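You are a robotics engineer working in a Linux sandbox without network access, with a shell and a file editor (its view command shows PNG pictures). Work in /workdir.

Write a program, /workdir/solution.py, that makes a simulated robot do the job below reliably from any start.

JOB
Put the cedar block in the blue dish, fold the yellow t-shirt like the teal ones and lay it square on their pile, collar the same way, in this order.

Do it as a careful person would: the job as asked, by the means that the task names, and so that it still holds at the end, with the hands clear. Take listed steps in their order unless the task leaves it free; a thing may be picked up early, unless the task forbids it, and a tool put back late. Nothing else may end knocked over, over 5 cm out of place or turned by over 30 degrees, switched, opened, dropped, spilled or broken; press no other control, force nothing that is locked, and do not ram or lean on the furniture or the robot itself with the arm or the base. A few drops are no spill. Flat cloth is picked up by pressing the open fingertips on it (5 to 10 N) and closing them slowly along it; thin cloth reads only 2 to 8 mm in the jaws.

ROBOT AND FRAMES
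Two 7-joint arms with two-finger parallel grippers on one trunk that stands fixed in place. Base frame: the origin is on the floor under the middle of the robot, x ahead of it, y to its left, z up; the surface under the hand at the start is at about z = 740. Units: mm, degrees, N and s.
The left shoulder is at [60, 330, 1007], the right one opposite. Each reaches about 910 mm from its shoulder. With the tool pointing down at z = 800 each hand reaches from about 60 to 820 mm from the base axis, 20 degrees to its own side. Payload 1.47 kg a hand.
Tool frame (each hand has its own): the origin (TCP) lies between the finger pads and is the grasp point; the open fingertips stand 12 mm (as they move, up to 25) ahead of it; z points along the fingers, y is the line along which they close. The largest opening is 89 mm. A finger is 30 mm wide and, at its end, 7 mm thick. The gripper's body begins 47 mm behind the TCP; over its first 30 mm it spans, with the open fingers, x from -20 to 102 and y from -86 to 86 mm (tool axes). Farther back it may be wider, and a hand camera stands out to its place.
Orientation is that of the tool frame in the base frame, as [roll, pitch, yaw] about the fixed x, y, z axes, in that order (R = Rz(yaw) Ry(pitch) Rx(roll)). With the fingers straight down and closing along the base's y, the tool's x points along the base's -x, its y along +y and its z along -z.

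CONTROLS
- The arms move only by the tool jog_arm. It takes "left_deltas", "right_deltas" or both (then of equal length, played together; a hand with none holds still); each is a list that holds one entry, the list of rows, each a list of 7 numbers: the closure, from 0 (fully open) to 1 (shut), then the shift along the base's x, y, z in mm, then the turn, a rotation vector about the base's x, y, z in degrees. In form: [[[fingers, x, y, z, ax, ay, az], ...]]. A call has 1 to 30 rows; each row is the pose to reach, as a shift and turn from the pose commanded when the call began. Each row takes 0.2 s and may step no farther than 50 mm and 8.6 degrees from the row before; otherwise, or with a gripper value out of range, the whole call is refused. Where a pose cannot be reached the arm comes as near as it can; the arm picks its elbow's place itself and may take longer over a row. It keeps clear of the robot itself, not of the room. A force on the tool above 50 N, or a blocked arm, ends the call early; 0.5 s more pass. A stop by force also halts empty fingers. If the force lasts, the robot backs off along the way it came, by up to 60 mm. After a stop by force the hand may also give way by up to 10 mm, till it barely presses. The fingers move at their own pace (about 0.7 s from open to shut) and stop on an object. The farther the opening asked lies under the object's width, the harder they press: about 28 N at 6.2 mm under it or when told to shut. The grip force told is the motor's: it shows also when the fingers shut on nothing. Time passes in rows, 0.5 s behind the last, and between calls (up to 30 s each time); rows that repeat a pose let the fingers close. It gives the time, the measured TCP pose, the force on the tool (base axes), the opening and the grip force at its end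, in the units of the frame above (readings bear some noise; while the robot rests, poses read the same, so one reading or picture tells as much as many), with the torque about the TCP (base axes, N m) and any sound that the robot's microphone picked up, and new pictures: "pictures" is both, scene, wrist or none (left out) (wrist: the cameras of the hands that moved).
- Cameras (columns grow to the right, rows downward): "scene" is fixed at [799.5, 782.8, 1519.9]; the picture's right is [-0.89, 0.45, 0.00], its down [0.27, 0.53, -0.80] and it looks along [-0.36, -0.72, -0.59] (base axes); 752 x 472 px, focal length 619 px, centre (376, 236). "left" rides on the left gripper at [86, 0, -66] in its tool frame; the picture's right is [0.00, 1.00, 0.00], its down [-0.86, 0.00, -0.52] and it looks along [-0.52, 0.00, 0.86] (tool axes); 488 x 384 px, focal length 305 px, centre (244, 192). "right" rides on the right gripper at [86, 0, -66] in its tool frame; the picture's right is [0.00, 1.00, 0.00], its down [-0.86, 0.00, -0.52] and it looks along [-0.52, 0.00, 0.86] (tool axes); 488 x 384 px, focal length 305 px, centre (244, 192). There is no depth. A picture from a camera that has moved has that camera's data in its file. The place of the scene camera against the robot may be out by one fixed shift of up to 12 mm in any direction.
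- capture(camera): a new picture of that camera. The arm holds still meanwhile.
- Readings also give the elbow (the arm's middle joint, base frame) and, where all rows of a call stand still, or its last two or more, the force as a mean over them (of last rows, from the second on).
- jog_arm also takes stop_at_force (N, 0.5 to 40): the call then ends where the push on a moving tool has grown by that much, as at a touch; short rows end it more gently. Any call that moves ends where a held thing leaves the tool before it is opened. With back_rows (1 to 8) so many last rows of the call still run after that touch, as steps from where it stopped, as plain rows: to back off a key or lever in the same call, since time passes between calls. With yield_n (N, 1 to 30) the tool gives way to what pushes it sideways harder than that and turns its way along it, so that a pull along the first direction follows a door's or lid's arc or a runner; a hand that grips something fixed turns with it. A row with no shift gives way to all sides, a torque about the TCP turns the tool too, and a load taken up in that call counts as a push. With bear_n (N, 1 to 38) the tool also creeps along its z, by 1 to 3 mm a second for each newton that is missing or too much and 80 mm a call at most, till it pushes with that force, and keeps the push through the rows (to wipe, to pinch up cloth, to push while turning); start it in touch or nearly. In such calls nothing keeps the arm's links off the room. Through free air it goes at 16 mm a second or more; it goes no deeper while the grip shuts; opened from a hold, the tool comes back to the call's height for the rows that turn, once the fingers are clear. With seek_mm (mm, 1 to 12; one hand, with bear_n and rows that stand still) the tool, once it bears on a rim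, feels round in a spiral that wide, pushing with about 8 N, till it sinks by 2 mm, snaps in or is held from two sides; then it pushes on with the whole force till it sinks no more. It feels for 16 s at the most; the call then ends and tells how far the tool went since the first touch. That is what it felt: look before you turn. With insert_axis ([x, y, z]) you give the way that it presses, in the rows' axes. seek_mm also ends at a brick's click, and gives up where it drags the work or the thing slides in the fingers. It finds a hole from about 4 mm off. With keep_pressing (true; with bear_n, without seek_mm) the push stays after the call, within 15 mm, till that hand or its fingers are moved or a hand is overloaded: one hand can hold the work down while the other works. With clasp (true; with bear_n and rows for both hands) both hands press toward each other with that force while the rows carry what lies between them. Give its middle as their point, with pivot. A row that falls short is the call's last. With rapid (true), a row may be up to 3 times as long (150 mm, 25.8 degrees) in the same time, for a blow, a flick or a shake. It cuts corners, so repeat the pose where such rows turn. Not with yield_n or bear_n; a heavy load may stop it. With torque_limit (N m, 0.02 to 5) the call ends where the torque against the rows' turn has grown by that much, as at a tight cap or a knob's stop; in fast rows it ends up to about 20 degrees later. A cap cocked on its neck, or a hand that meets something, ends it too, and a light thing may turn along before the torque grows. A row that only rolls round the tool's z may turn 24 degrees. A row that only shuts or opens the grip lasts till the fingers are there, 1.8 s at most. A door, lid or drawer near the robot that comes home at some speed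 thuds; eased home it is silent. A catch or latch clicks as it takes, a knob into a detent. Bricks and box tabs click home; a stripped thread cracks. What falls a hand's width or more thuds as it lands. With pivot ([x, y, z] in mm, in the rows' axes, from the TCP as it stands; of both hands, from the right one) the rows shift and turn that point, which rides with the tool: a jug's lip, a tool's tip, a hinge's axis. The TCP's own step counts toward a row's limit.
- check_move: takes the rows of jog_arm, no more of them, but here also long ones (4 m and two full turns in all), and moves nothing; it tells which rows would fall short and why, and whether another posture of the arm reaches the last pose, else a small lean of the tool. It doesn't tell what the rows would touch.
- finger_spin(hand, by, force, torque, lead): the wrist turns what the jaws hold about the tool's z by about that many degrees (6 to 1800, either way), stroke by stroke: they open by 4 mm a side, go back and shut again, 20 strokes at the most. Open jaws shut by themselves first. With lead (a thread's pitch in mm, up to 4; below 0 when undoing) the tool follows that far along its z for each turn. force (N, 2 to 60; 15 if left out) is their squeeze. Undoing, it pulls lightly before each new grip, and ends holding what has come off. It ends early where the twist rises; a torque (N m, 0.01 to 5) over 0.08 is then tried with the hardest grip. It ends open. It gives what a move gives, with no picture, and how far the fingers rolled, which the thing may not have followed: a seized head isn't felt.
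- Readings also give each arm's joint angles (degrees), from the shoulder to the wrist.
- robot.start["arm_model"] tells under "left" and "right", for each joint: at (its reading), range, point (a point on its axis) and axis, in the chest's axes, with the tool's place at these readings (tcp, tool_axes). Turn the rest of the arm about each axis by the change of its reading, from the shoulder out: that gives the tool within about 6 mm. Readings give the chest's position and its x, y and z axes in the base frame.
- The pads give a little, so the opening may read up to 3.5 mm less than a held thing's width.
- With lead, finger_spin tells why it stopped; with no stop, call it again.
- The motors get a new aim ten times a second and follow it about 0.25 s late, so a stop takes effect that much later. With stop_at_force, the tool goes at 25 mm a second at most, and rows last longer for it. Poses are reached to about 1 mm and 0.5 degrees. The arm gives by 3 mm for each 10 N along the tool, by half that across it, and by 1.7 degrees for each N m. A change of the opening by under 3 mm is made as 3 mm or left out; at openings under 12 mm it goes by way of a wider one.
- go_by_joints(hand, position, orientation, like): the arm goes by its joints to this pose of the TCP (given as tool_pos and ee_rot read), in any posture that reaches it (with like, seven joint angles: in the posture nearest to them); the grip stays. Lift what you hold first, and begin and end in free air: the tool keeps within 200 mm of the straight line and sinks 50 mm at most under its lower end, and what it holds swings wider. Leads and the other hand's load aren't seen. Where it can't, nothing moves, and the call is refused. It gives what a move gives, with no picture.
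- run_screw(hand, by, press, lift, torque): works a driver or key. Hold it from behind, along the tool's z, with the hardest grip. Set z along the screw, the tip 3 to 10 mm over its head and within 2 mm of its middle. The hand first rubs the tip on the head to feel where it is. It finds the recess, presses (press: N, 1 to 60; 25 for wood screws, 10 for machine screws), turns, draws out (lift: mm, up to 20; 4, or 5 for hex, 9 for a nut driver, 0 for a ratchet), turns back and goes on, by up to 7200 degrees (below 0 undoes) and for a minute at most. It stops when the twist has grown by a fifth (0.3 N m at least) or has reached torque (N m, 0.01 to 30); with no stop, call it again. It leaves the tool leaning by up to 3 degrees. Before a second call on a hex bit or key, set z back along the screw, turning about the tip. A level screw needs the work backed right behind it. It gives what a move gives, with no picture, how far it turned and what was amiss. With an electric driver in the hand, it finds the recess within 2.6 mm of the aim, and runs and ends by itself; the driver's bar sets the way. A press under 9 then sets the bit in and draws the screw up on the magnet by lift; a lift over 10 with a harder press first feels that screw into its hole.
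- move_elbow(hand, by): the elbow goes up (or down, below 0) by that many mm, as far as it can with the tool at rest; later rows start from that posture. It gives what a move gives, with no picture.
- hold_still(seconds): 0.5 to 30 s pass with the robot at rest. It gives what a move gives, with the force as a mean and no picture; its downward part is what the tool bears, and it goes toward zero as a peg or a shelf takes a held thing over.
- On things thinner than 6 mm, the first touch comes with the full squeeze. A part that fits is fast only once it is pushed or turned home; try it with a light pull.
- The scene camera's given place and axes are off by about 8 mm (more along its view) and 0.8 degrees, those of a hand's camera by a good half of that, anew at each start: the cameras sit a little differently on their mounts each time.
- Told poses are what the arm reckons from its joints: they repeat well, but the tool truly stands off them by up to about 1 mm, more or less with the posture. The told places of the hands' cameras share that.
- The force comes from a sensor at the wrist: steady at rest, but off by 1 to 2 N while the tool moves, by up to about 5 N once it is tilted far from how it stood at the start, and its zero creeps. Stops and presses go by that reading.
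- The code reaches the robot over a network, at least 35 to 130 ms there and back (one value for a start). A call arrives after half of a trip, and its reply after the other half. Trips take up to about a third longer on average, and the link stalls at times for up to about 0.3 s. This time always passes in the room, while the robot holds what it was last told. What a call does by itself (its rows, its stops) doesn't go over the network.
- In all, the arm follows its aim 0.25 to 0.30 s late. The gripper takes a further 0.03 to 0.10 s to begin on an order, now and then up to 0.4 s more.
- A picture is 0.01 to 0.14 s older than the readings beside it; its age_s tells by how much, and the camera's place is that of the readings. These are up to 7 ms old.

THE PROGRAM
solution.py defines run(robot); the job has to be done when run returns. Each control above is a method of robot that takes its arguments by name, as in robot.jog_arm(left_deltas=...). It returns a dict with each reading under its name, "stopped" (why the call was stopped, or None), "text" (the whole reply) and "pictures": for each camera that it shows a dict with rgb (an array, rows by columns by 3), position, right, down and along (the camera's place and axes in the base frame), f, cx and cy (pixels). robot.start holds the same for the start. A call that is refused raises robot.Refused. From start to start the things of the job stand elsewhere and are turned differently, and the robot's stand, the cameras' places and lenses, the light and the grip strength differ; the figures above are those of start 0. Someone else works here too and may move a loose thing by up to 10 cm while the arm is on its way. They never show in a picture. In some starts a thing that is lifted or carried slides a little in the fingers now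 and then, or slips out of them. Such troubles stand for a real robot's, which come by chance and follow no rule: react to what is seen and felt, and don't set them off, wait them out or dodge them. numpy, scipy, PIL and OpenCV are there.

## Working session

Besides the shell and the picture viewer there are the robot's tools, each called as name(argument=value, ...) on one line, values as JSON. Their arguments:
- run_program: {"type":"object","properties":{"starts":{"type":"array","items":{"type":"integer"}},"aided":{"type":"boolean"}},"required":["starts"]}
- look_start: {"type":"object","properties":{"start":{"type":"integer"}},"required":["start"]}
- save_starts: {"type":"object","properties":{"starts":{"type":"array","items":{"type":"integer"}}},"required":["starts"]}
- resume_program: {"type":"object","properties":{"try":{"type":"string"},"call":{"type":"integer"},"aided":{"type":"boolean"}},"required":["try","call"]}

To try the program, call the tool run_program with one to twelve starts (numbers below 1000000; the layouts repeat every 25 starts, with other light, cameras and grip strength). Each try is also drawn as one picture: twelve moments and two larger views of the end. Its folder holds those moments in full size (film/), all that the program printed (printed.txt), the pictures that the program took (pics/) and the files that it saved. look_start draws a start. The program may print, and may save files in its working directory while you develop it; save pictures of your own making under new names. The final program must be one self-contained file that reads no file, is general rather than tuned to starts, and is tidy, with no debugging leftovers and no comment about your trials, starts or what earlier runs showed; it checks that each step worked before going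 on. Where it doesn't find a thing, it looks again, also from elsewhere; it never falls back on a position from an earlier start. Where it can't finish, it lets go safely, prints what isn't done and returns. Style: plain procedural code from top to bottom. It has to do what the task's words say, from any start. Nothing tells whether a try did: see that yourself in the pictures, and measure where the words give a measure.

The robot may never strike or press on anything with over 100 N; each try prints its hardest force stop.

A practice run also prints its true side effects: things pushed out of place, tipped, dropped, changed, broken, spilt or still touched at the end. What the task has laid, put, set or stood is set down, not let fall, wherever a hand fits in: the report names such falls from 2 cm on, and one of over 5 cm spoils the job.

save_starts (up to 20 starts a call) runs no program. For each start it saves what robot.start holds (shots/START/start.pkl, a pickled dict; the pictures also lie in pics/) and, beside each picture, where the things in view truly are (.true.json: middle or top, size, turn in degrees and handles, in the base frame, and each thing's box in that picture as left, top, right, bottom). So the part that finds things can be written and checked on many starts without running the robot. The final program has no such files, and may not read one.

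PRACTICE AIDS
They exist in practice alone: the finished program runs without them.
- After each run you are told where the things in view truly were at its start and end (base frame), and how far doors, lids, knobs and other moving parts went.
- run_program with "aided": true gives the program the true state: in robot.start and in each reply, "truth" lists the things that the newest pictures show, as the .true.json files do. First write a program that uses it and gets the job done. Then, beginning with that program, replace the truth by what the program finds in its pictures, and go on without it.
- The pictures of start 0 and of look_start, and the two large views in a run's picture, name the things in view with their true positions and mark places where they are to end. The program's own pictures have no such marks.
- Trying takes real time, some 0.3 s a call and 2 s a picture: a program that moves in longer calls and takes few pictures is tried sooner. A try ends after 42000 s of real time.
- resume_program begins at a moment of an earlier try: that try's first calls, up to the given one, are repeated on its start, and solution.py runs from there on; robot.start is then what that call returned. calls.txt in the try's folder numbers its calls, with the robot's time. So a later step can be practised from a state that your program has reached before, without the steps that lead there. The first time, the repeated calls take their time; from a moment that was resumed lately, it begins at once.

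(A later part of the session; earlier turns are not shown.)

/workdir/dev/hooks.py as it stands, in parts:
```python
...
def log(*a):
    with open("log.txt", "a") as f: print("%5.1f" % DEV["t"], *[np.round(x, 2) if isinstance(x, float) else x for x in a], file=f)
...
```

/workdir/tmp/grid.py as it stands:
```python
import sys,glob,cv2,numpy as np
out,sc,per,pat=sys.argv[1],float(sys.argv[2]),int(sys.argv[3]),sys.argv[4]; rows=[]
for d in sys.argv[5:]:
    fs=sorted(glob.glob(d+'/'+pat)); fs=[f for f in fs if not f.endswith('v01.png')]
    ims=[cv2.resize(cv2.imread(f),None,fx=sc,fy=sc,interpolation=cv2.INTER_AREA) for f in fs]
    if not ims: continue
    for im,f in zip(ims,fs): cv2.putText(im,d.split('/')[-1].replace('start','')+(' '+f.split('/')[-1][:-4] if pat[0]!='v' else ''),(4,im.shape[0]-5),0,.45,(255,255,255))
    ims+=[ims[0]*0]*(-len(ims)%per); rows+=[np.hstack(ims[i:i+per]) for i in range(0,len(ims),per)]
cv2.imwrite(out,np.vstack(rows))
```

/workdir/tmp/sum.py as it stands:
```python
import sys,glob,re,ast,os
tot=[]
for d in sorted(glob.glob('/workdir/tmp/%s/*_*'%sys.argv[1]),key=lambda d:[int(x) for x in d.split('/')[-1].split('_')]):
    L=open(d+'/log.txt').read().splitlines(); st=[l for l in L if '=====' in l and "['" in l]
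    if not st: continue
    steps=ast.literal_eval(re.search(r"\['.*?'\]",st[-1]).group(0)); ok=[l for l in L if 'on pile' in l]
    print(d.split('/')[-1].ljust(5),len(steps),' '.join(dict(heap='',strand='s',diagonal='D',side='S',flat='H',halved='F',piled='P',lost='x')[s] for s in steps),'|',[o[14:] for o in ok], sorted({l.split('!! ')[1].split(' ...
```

```bash
cd /workdir; ls runs/012_start20; sed -i "s#glob.glob('/workdir/tmp/%s/\*_\*'%sys.argv\[1\]),key=lambda d:\[int(x) for x in d.split('/')\[-1\].split('_')\]#glob.glob('/workdir/tmp/%s/*_*'%sys.argv[1])+glob.glob('/workdir/runs/%s_*'%sys.argv[1]),key=lambda d:[int(x) for x in re.findall(r'\\\\d+',d.split('/')[-1])]#" tmp/sum.py; python3 tmp/sum.py 012;  python3 tmp/sum.py E | cut -c1-200; python3 tmp/grid.py tmp/o.png 0.84 6 'v*.png' runs/012_start20 runs/012_start8 runs/012_start9;  python3 tmp/grid.py tmp/o2.png 0.84 6 'v*.png' runs/012_start17 runs/012_start3 runs/012_start0
```

```text
calls.txt
film
film.png
g01_hang.png
g02_hang.png
g03_hang.png
g04_hang.png
g05_hang.png
g06_hang.png
g07_draped.png
g07_over_pile.png
g09_hang.png
g10_hang.png
g11_hang.png
g12_hang.png
g13_hang.png
log.txt
pics
printed.txt
s01.pkl
s02.pkl
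s03.pkl
s04.pkl
s05.pkl
s06.pkl
s07.pkl
s08.pkl
s09.pkl
s10.pkl
s11.pkl
s12.pkl
s13.pkl
solution.py
v01.png
v02.png
v03.png
v04.png
v05.png
v06.png
v07.png
v08.png
v09.png
v10.png
v11.png
v12.png
v13.png
012_start0 12  s s s D s D F s D S S | [] []
012_start3 12  s s D x s D s D S F s | [] []
012_start8 12  s s D S s D S H H F P | ['off [  6.  -1.  -3. -14.] out [15.  1.  5.  5.] 0.99 [-61.   2.   1.]'] []
012_start9 12  s s D S S F s s D S H | [] []
012_start17 12  s s s s s s s s s s s | [] []
012_start20 12  s s D S H F P s s s D | ['off [  7.  -1.  -6. -19.] out [8. 1. 4. 1.] 1.0 [-64.  -9.  -1.]'] []
0_0   24  s s D s D S S S F P s D S s D S S S S S S s D | ['off [-29.  12.  -4.  -3.] out [19.  1.  5.  2.] 1.0 [-69.   1.  -1.]'] ['left body low']
0_1   17  s s D S s D S S H S S S s D S F | ['off [-17.  12.   3.   2.] out [6. 0. 8. 3.] 1.0 [-77.   6.  -3.]'] ['right body low']
1_0   9  x s s D S H H F | ['off [-15.   2.   3.  11.] out [3. 3. 2. 1.] 1.0 [-73.  -3.   1.]'] ['hands close']
1_1   8  s s D S H H F | ['off [-15.   6.   5.  10.] out [5. 3. 3. 2.] 1.0 [-76.  -2.   2.]'] []
2_0   8  s s s D S H F | ['off [-15.  13.   0.   2.] out [5. 6. 7. 2.] 1.0 [-70.  -2.  -2.]'] []
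2_1   24  s s D S s D S s D S s D S s D S s D S s D S s | [] ['hands close']
3_0   24  s s D S H H F s D S s D s D s D S F s D S F s | [] ['left body low', 'right near wall']
3_1   24  s s s s s D S s D S H H S H F s D S F P s s D | ['off [-22.   1.   6.   9.] out [11.  4.  9.  1.] 1.0 [-80.  -4.   3.]'] ['right falls short']
5_0   10  s s D S F s D S F | ['off [-4. 10. -4.  2.] out [ 1.  3. 11.  6.] 1.0 [-80.  -6.   1.]'] ['left falls short', 'right near wall']
5_1   8  s s D S H H F | ['off [-16.  14.   2.   2.] out [4. 3. 4. 5.] 1.0 [-76.  -3.  -2.]'] ['right near wall']
6_0   6  s s D S F | ['off [-19.  15.   7.   7.] out [12.  2.  4.  4.] 1.0 [-89.   4.  -7.]'] []
6_1   24  s s D S H H F s D S F s D S S H H F s D S S F | [] ['hands close', 'left body low']
7_0   24  s s D s D S s D S s D S S H H F P s s D S S H | ['off [-18.   7.  -2.   9.] out [ 7.  1. 15.  1.] 1.0 [-81.  -2.  -2.]'] ['hands close', 'left falls short']
7_1   24  s s D S H H s D S s D S S S s D S s D S s D S | [] ['right near wall']
8_0   24  s s D S H F s D S s D S H F s D S F P s s D S | ['off [-22.   5.   6.  11.] out [ 7.  1. 12.  6.] 1.0 [-74.  -2.   1.]'] ['hands close']
8_1   24  s s D S H F s D S H H s D S H F s D S s D S S | [] ['left body low']
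9_0   24  s s D S s D S s D S s D S s D S s s D S s D S | [] ['hands close', 'right falls short']
9_1   24  s s D S s s D S s D S s D S s s D S F H s D S | [] []
10_0  24  x s s D S F P s s s s D S s D S s D S H H F F | ['off [-11.  14.  -2.   7.] out [10.  3. 10.  5.] 1.0 [-68. -13.   3.]'] ['hands close']
10_1  24  s s s s D s D S s D S S s s s s D S S s D s D | [] ['hands close', 'right falls short']
11_0  24  s s D S S H F P s s D S s D S S H H S H s D S | ['off [-21.  14.   5.   7.] out [13.  1. 11.  3.] 1.0 [-75.   3.  -2.]'] ['hands close']
11_1  11  s s D s D S S H H F | ['off [-18.   1.   7.  10.] out [5. 3. 5. 2.] 1.0 [-78.  -3.   1.]'] ['hands close']
13_0  24  s s D S s D S s D s D S s D S s D S s D S S s | [] ['hands close']
13_1  24  s s s s D S S s D S S F s D S F s D S s D S F | [] ['right near wall']
14_0  24  s s D S H H F s D S s D S s D S s D S s D S s | [] []
14_1  24  s s s D s D S F P s s D S S F P s s s D s D s | ['off [-32.   2.  -1.  12.] out [26.  7.  4.  0.] 0.99 None', 'off [-28.   7.   2.   9.] out [18.  3.  8.  1.] 1.0 [-75.   0.   1.]'] []
15_0  24  s s D s D S H H F H H s D S s D S s D S H H s | [] []
15_1  20  s s D S H H S H H s D S s s D S H H F | ['off [-15.  10.  -1.   1.] out [4. 1. 6. 2.] 1.0 [-71.   3.   1.]'] ['hands close', 'left body low']
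16_1  8  s s s D S S F | ['off [-3.  9. -4. 10.] out [11.  2.  6.  5.] 1.0 [-81.   9.  -2.]'] ['hands close']
17_0  24  s s D s s s D s s s s s s s s s s s s s s s s | [] ['hands close', 'left falls short']
17_1  24  s s D s s s s s s s s s s s s s s s s s s s s | [] []
18_0  18  s s D S S H F s D S H F s D S H F | ['off [-16.  -1.   7.  11.] out [3. 1. 1. 2.] 1.0 [-81.   2.   3.]'] ['right near wall']
18_1  10  s s s D S s D S F | ['off [-5. -3.  6. 12.] out [12.  5. 11.  1.] 0.99 [-101.   -3.    4.]'] ['right near wall']
19_0  19  s s D S s D S H F s D S s D S H H F | ['off [-13.   2.  -0.  12.] out [2. 3. 4. 1.] 1.0 [-71.   1.  -1.]'] ['right near wall']
19_1  10  s s D S s D S H F | ['off [-14.  14.  -2.   1.] out [6. 2. 2. 3.] 1.0 [-68.  -2.   2.]'] ['right near wall']
20_0  24  s s s D s D S s D S F s D S H S H S H s D S s | [] ['hands close']
20_1  12  s s D S s D S S H H F | ['off [-11.   9.  -3.  10.] out [3. 2. 1. 2.] 1.0 [-73.  -8.  -2.]'] []
21_0  23  x s s D S H s D S H F P s s D S H F s D S F | ['off [-21.   7.   8.   5.] out [10.  1. 10.  5.] 1.0 [-82.  -0.  -5.]', 'off [-18.   9.   7.   8.] out [4. 0. 9. 4.] 1.0 [-81.   3.  -5.]'] ['h
21_1  24  s s s D S S S S S s D S S S S S H s D S H S S | [] ['hands close', 'right falls short']
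22_0  23  s s D S H H F s D S S H F s s D S S S H H F | ['off [-12.   6.   1.  11.] out [2. 1. 4. 1.] 1.0 [-72.   1.  -1.]'] ['right near wall']
22_1  12  s s D S s D s D S H F | ['off [-17.  16.   2.   5.] out [ 8.  1. 10.  3.] 1.0 [-71.   6.  -3.]'] ['right near wall']
23_0  24  x s s D s D s D S S F s s D S S S s s D S s D | [] ['hands close']
23_1  24  s s D S S s D S s D s D S s D s s s D S s D S | [] ['hands close']
24_0  15  s s D s D S s D s D s D S F | ['off [-17.   3.   2.  14.] out [7. 1. 6. 1.] 1.0 [-72.  -2.  -2.]'] []
24_1  24  s s D S H F s D S S H H S H F s D S S H F s D | [] ['hands close']
```

View /workdir/tmp/o.png

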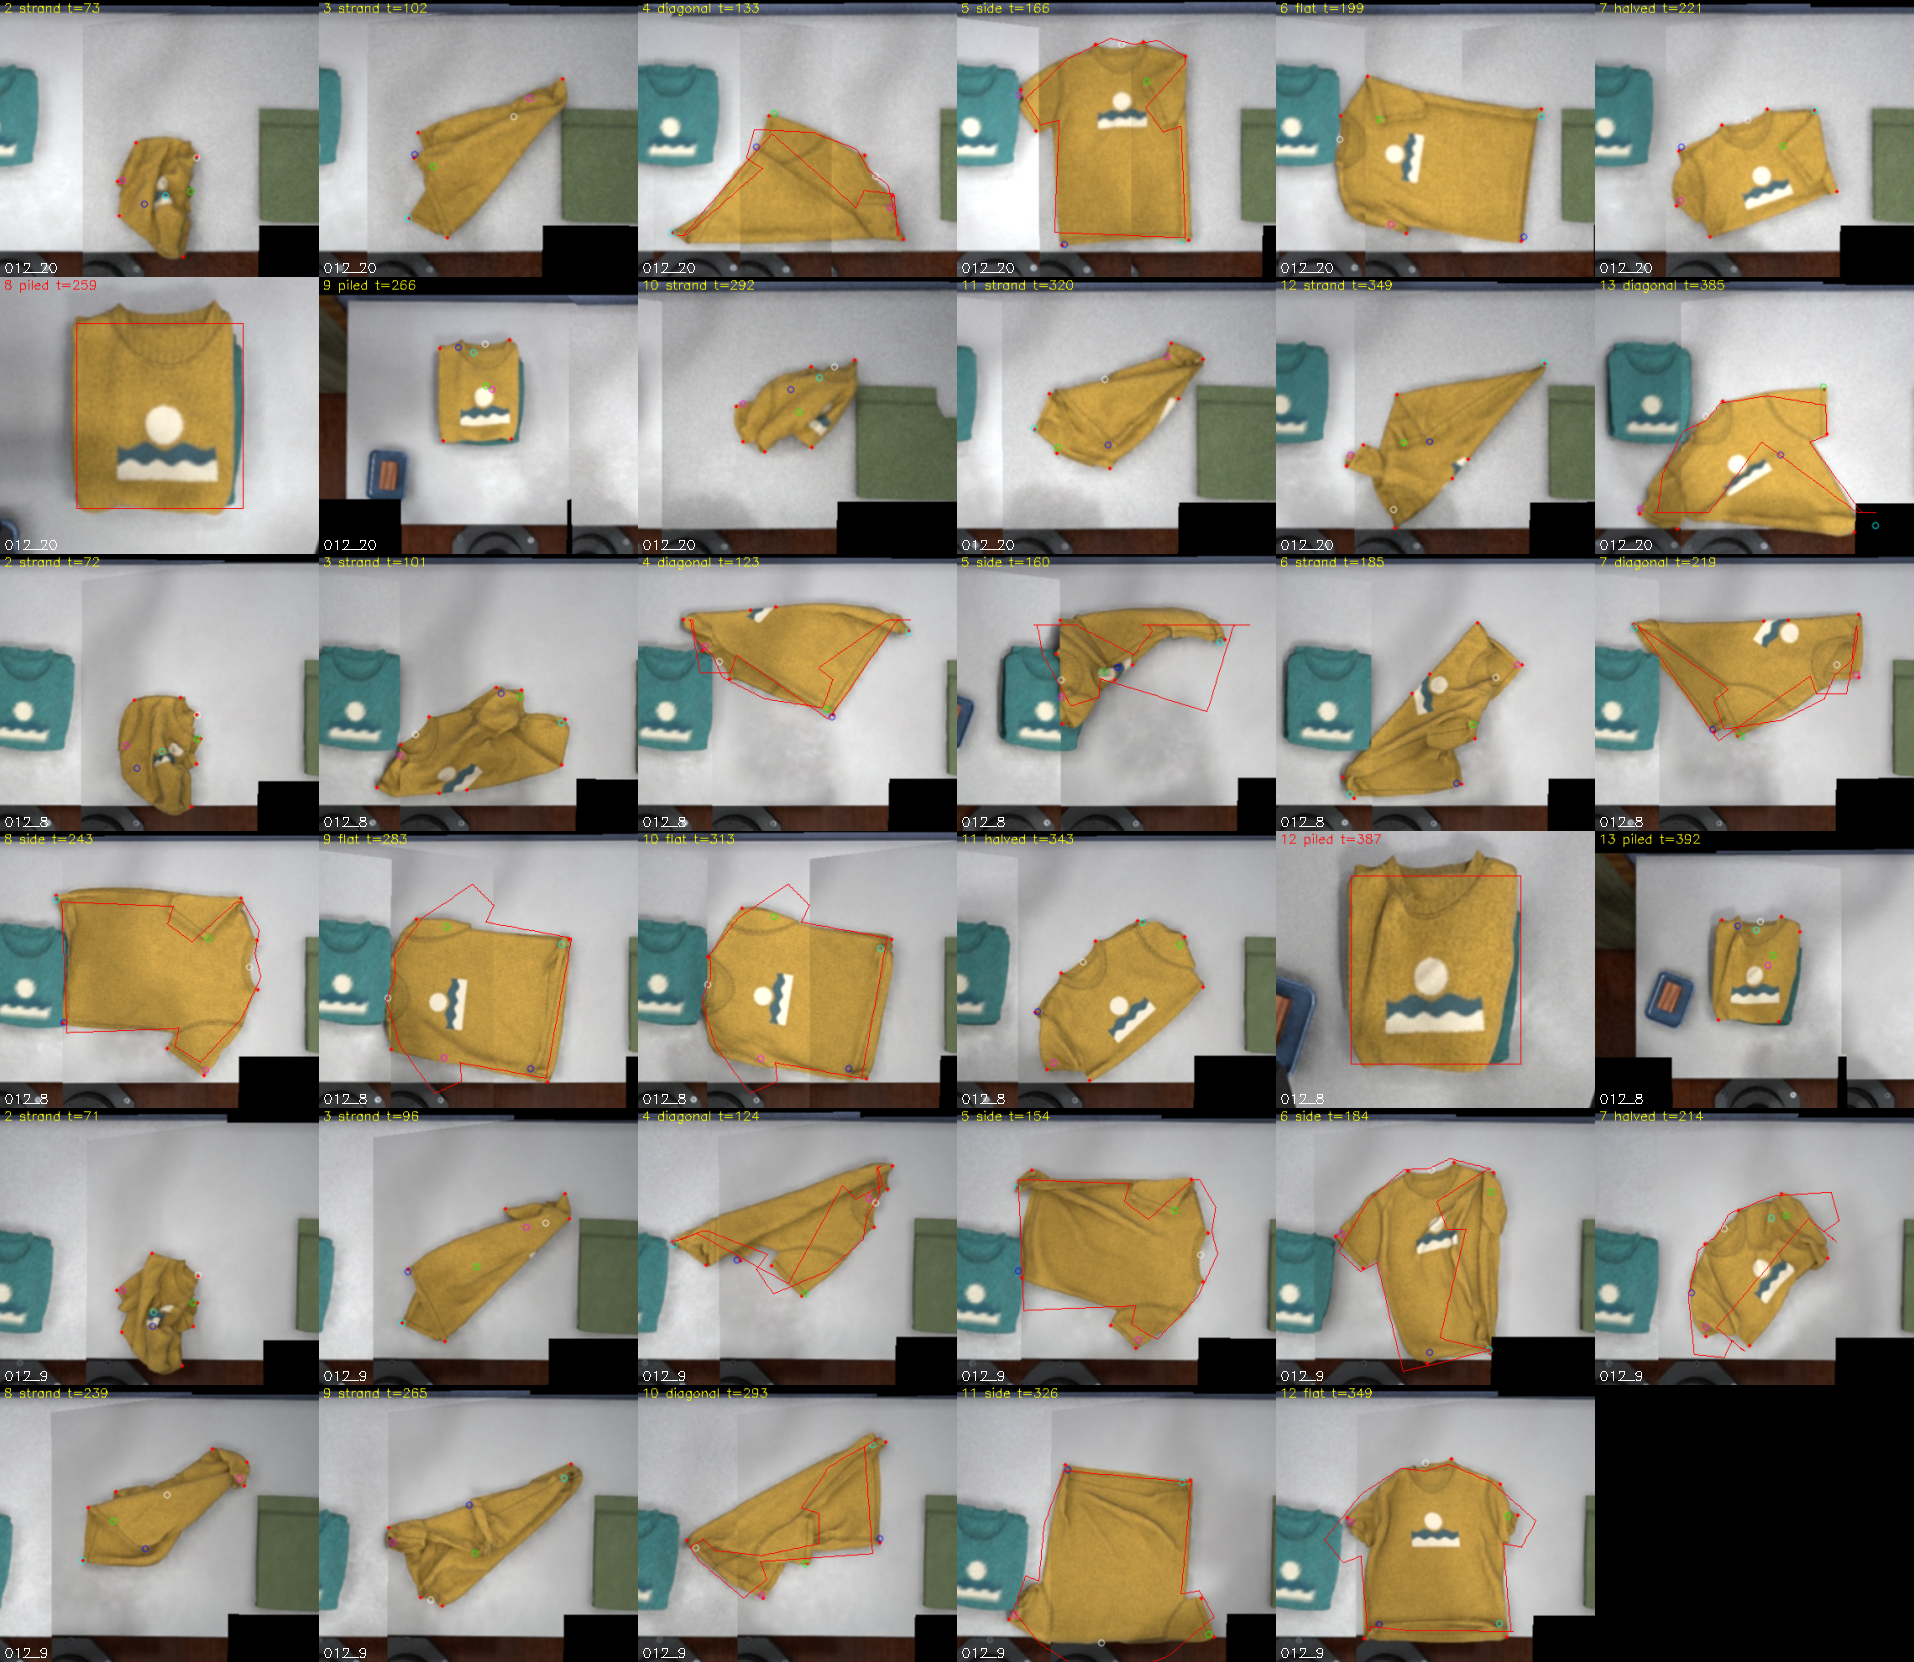

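View /workdir/tmp/o2.png

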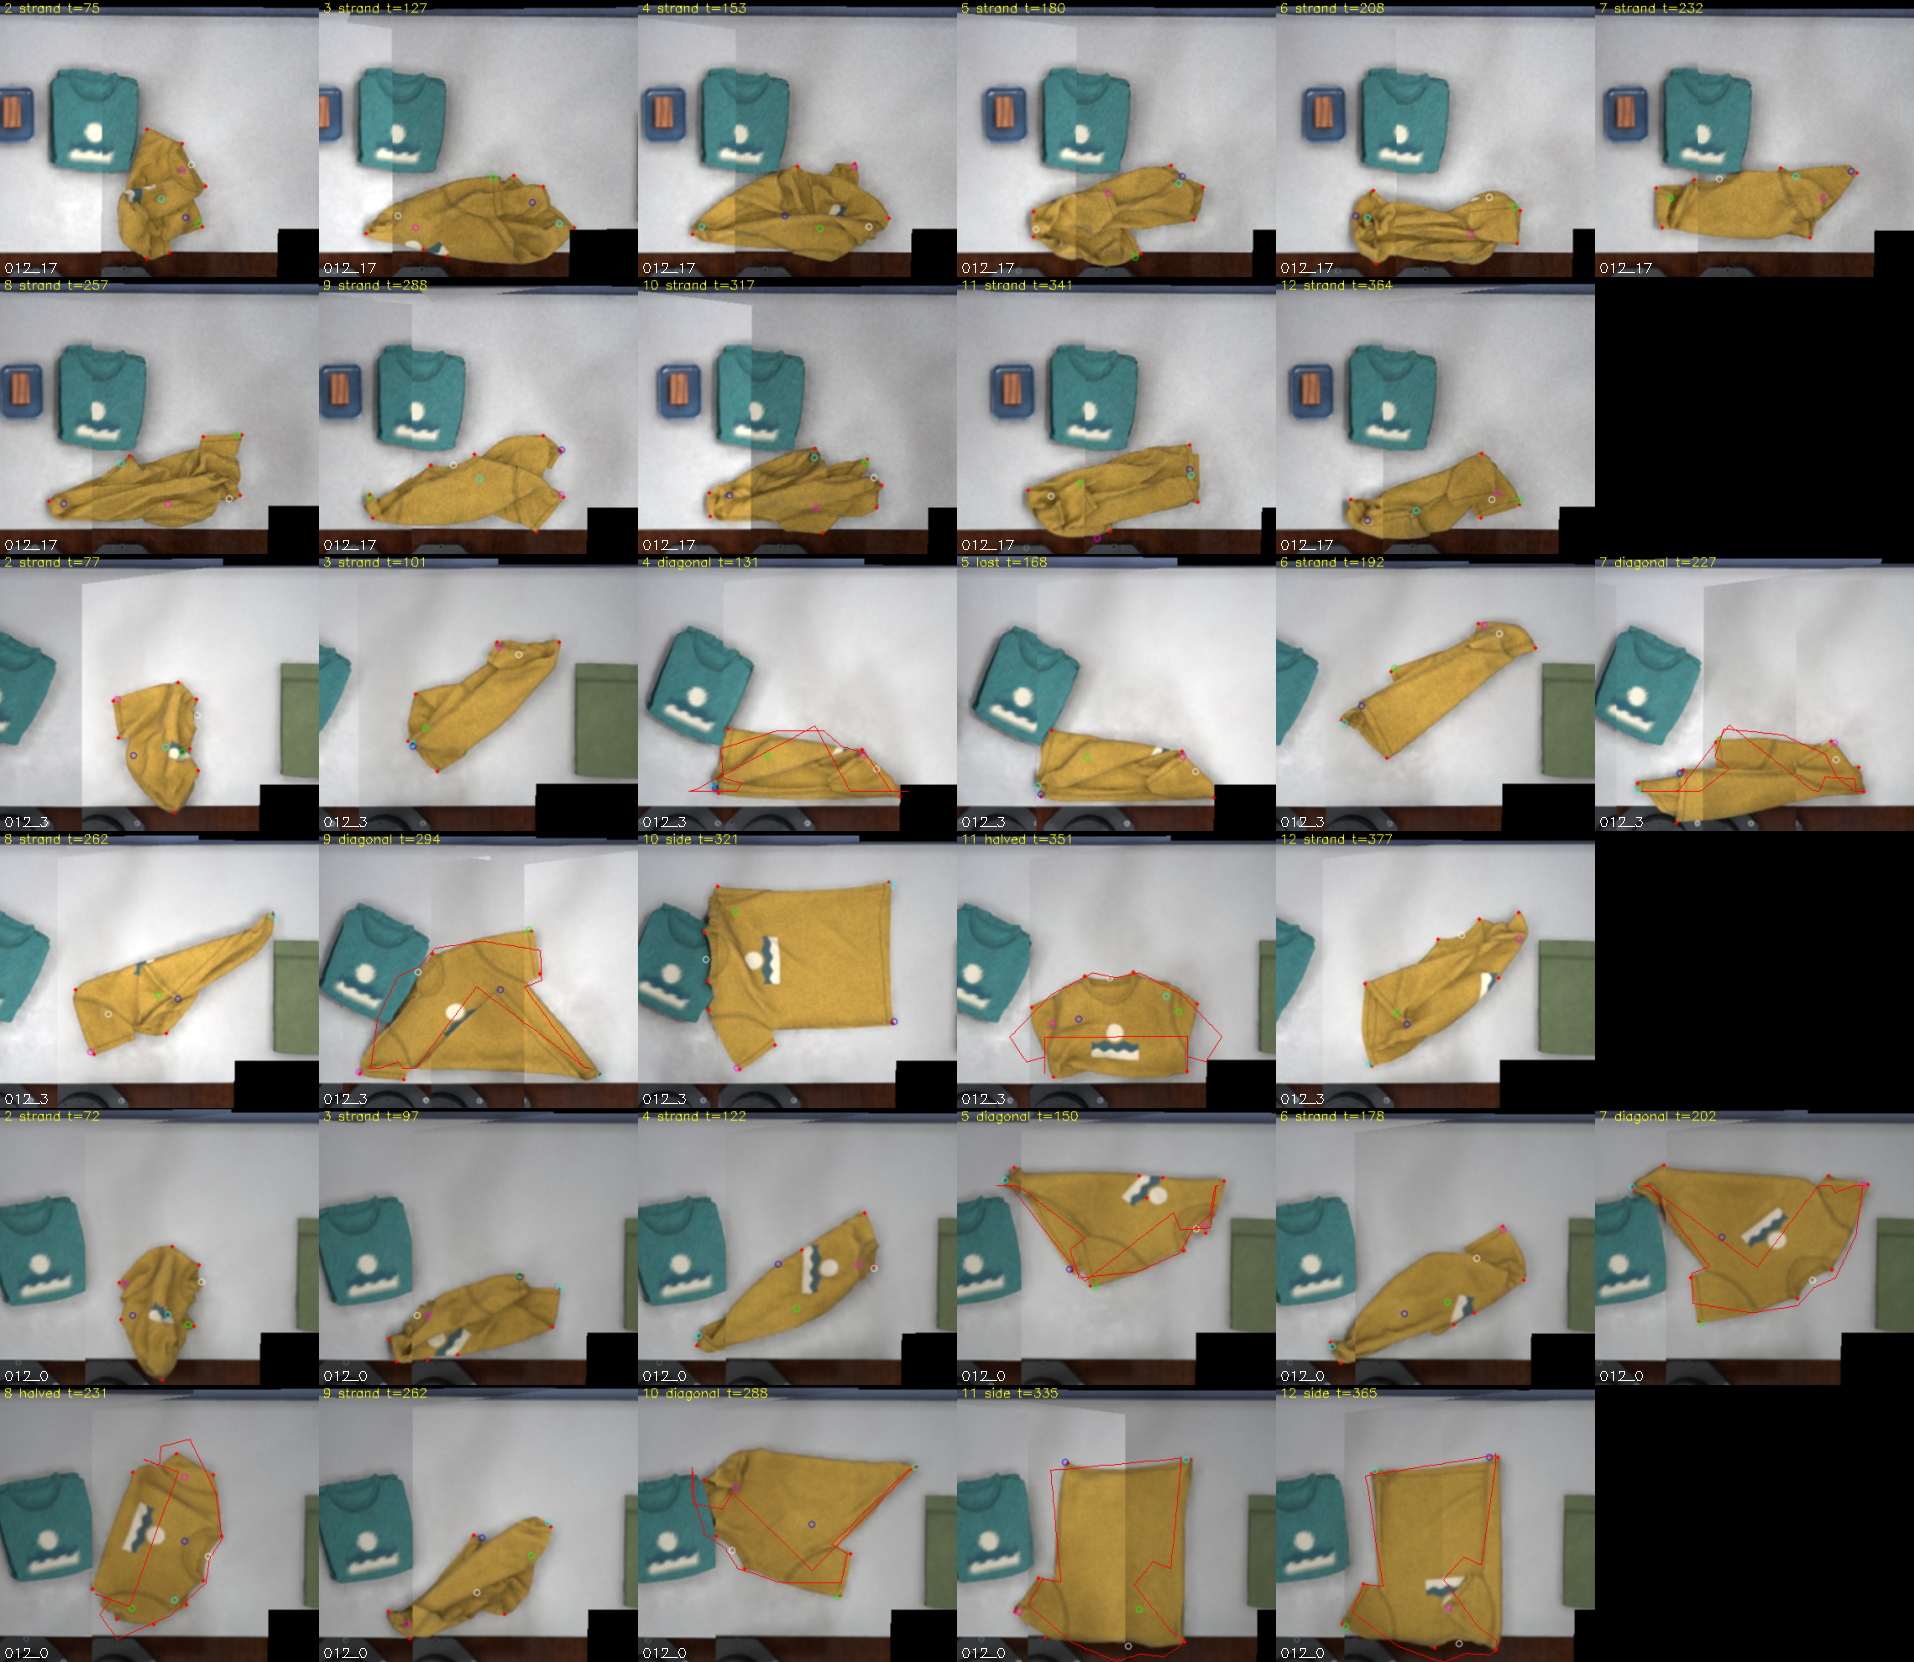

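```bash
cd /workdir; cat > tmp/gm.py <<'EOF'
import sys,cv2,numpy as np
out,per=sys.argv[1],int(sys.argv[2]); ims=[]
for f in sys.argv[3:]:
    im=cv2.imread(f); h=cv2.cvtColor(im,cv2.COLOR_BGR2HSV); m=((h[...,0]>16)&(h[...,0]<30)&(h[...,1]>120)&(h[...,2]>70)).astype('u1'); m=cv2.morphologyEx(m,cv2.MORPH_OPEN,np.ones((5,5)))
    n,l,st,c=cv2.connectedComponentsWithStats(m); k=1+st[1:,4].argmax() if n>1 else 0; x,y,w,hh=st[k,:4]
    im=cv2.resize(cv2.getRectSubPix(im,(240,240),(float(x+w/2),float(y+hh/2-10))),None,fx=2,fy=2,interpolation=cv2.INTER_CUBIC); cv2.putText(im,f.split('start')[-1],(4,16),0,.55,(255,255,255),1); ims.append(im)
ims+=[ims[0]*0]*(-len(ims)%per); cv2.imwrite(out,np.vstack([np.hstack(ims[i:i+per]) for i in range(0,len(ims),per)]))
EOF
R=runs/012_start; python3 tmp/gm.py tmp/o.png 4 ${R}20/g05_hang.png ${R}20/g06_hang.png ${R}20/g07_over_pile.png ${R}20/g07_draped.png ${R}8/g08_hang.png ${R}8/g10_hang.png ${R}8/g11_over_pile.png ${R}8/g11_draped.png ${R}3/g09_hang.png ${R}3/g10_hang.png ${R}9/g11_hang.png ${R}8/g04_hang.png
cat > tmp/lg.sh <<'EOF'
#!/bin/bash
# lg.sh dir from to [all]
awk "/===== $2 /,/===== $3 /" $1/log.txt | { [ -n "$4" ] && cat || grep -v '      |'; } | sed 's/np.float64//g; s/array//g; s/ area .*//; s/hand would fall short//g; s/another posture.*//' | cut -c1-${W:-200}
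EOF
chmod +x tmp/lg.sh; tmp/lg.sh ${R}20 5 8 all
```

```text
166.4 ===== 5 ['heap', 'strand', 'strand', 'diagonal', 'side']
166.4 fit 0.94 [448. 155.] [ 71. 140.] 25
166.4 pick [467 170] [ 340. -430.] [ 336. -438.]
166.4 pick [ 467 -170] [ 354. -119.] [ 324. -136.]
166.4 check 3 left : row 1 (row 1: the arm would meet the other arm; short by 225.0 mm and 30.0 degrees; 
166.4 check 3 left : row 1 (row 1: the arm would meet the other arm; short by 183.0 mm and 24.0 degrees; 
166.4 check 3 left : row 1 (row 1: the arm would meet the other arm; short by 178.0 mm and 24.0 degrees; 
166.4 check 3 every row is in reach
166.4 flat cost 17 held 2 drop 448 ((15.238534519398764), ([572.,  16.]), 80, 1, (488.10723115780877))
166.4 check 12 every row is in reach
166.4 pinch {'left': (([ 343., -151.]), -90, (0.)), 'right': (([ 355., -423.]), -87, (0.))}
172.0       | l [344, -151, 768] w39.6 f[0, 0, 0] q[-78, -46, 130, 104, 45, 52, -58] r [355, -422, 768] w40.0 f[0, 0, 2] q[-51, -5, 36, 162, 7, 23, 65] 
180.1       | l [345, -152, 767] w6.9 f[2, 0, 5] q[-77, -47, 130, 104, 45, 51, -58] r [356, -423, 768] w3.9 f[1, -1, 5] q[-51, -4, 36, 162, 7, 22, 65] 
180.1 plan 15.24 [572.  16.] 80 1 488.11
184.7       | l [446, 89, 1246] w3.7 f[0, 0, 0] q[-52, -5, 65, 77, 30, 102, 9] r [701, 18, 1243] w3.9 f[0, -1, 0] q[0, 36, 47, 49, -10, 61, 36] 
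186.3       | l [432, 91, 1248] w3.7 f[3, -1, 0] q[-55, -12, 62, 79, 35, 106, 5] r [715, 16, 1243] w3.9 f[-3, 0, 1] q[0, 38, 47, 48, -10, 59, 34] stopped in row 3 (left hand): the force on the tool ch
186.3 taut 271 300 335 True
191.1       | l [345, -427, 776] w3.7 f[2, 0, 0] q[-96, -81, 127, 41, 78, 55, 28] r [630, -501, 777] w3.9 f[-1, 0, 0] q[-52, 48, 35, 91, -3, 53, -13] 
193.3       | l [345, -411, 842] w44.9 f[0, 0, 0] q[-91, -71, 125, 53, 78, 58, 25] r [628, -514, 845] w44.9 f[0, 0, 0] q[-54, 42, 37, 88, -1, 61, -13] 
197.7       | l [394, 186, 1297] w88.8 f[0, 0, 0] q[-30, -46, 28, 105, 22, 82, 1] r [393, -223, 1297] w88.8 f[0, 0, 0] q[-53, -55, 27, 105, 38, 91, -18] 
199.9       | l [394, 40, 1297] w88.8 f[0, 0, 0] q[-38, -42, 48, 89, 24, 84, 17] r [395, -425, 1297] w88.8 f[0, 0, 0] q[-56, -40, 13, 106, 31, 86, -38] 
199.9 ===== 6 ['heap', 'strand', 'strand', 'diagonal', 'side', 'flat']
199.9 print [ 531. -208.] 81.4 sun 44 -3 band [ 42. 113.] 3732 1372
199.9 chest [1. 1. 1.]
199.9 body [ -8.  -7.  -5.  -5.  -7. -12. -15. -14. -14. -13.]
199.9 waist [ 523. -260.] {1: (161.70619974502972), -1: (157.54894540438508)}
199.9 check 3 every row is in reach
199.9 halved cost 10 held 81 drop 236 ((9.027813837955748), ([ 668., -224.]), 20, 1, (276.0))
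199.9 check 12 every row is in reach
199.9 pinch {'left': (([ 383., -239.]), -10, (0.)), 'right': (([ 659., -280.]), -10, (0.))}
205.3       | l [384, -238, 768] w40.0 f[-1, 0, 1] q[-85, -67, 122, 74, 57, 69, 24] r [658, -279, 768] w40.0 f[0, 0, 2] q[-30, 50, 45, 93, -42, 55, 40] 
208.7       | l [384, -239, 768] w3.7 f[-1, 0, 7] q[-85, -67, 122, 74, 57, 69, 24] r [660, -281, 768] w4.8 f[0, -1, 6] q[-30, 50, 45, 93, -42, 54, 40] 
208.7 plan 9.03 [ 668. -224.] 20 1 276.0
212.7       | l [653, -72, 1034] w3.2 f[0, -1, 0] q[-124, -53, 120, 48, 55, 84, -57] r [748, -342, 1036] w4.4 f[0, 0, 0] q[-19, 46, 39, 47, -25, 84, 80] 
216.2       | l [364, -186, 779] w3.2 f[0, 0, 0] q[-83, -56, 125, 90, 56, 67, -46] r [452, -451, 780] w4.4 f[0, 0, 1] q[-73, 12, 51, 147, -10, 20, 59] 
218.2       | l [369, -185, 850] w44.9 f[0, 0, 0] q[-82, -50, 121, 87, 52, 74, -43] r [448, -453, 850] w44.4 f[0, 0, 0] q[-80, -10, 62, 145, 23, 35, 35] 
221.6       | l [394, 139, 1297] w88.8 f[0, 0, 0] q[-38, -49, 35, 101, 29, 85, 1] r [394, -270, 1297] w88.8 f[1, 0, 0] q[-40, -48, 22, 108, 28, 85, -16] 
221.6 ===== 7 ['heap', 'strand', 'strand', 'diagonal', 'side', 'flat', 'halved']
221.6 print [ 445. -310.] 18.7 sun 46 -1 band [ 43. 116.] 3844 1364
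221.6 chest [1. 1. 1.]
221.6 halved 238.51 [1. 1.]
224.0       | l [394, 139, 1297] w88.8 f[0, 0, 0] q[-38, -49, 35, 101, 29, 85, 1] r [390, -529, 1248] w88.8 f[0, 0, 0] q[-42, -31, -1, 109, 21, 79, -43] 
225.8       | l [552, 74, 1130] w88.8 f[0, 0, 0] q[-61, -38, 72, 106, 33, 58, 6] r [391, -528, 1249] w88.8 f[0, 0, 0] q[-42, -31, 0, 109, 21, 79, -43] 
225.8 print [544.  77.] -0.5 sun 54 1 band [ 29. 120.] 3192 1808
225.8 pile (([626.82966682,  72.1813927 ]), (-0.46877076656812733)) [221.18240779 199.11769209]
228.3       | l [394, 132, 1297] w88.8 f[0, 0, 0] q[-38, -49, 36, 100, 28, 85, 2] r [394, -278, 1298] w88.8 f[1, 0, 0] q[-41, -48, 21, 108, 28, 85, -16] 
228.3 drape way 6 1 ['left', 'right']
228.3 check 12 every row is in reach
228.3 pinch {'left': (([ 544., -167.]), 19, (0.)), 'right': (([ 381., -222.]), 19, 24)}
232.2       | l [544, -167, 769] w40.0 f[-1, 0, 3] q[-108, -75, 119, 55, 60, 76, 44] r [382, -222, 771] w40.0 f[0, 1, 2] q[-61, -12, 89, 160, 41, 16, -30] 
239.7       | l [545, -168, 770] w7.1 f[0, 0, 6] q[-108, -75, 119, 55, 60, 76, 44] r [383, -222, 770] w4.4 f[1, 0, 6] q[-63, -12, 90, 160, 41, 15, -29] 
245.4       | l [697, 105, 1171] w6.4 f[-2, -1, 0] q[-142, -33, 143, 49, 23, 81, 11] r [526, 103, 1178] w3.9 f[2, 0, 0] q[-92, -46, 93, 56, 40, 89, 25] 
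250.4       | l [707, 160, 822] w6.4 f[-2, 0, 0] q[-148, -52, 151, 69, 25, 64, 3] r [527, 162, 824] w3.9 f[2, -1, 1] q[-82, -69, 111, 86, 55, 50, 26] 
252.8       | l [707, 162, 891] w45.3 f[0, -1, -1] q[-160, -45, 171, 65, 7, 70, 12] r [512, 163, 891] w45.3 f[0, 0, 0] q[-78, -63, 105, 87, 51, 56, 26] 
257.6       | l [707, 162, 891] w45.3 f[0, -1, 0] q[-160, -45, 171, 65, 7, 70, 12] r [391, -527, 1249] w88.3 f[0, 0, 0] q[-45, -31, 1, 109, 22, 80, -44] 
259.8       | l [557, 73, 1129] w88.8 f[0, 0, 0] q[-107, 5, 142, 105, -25, 55, 44] r [391, -527, 1249] w88.3 f[0, 0, 0] q[-45, -31, 1, 109, 22, 80, -44] 
259.8 print [563.  63.] -1.6 sun 53 5 band [ 29. 117.] 2892 1500
259.8 on pile off [  7.  -1.  -6. -19.] out [8. 1. 4. 1.] 1.0 [-64.  -9.  -1.]
259.8 ===== 8 packet
```

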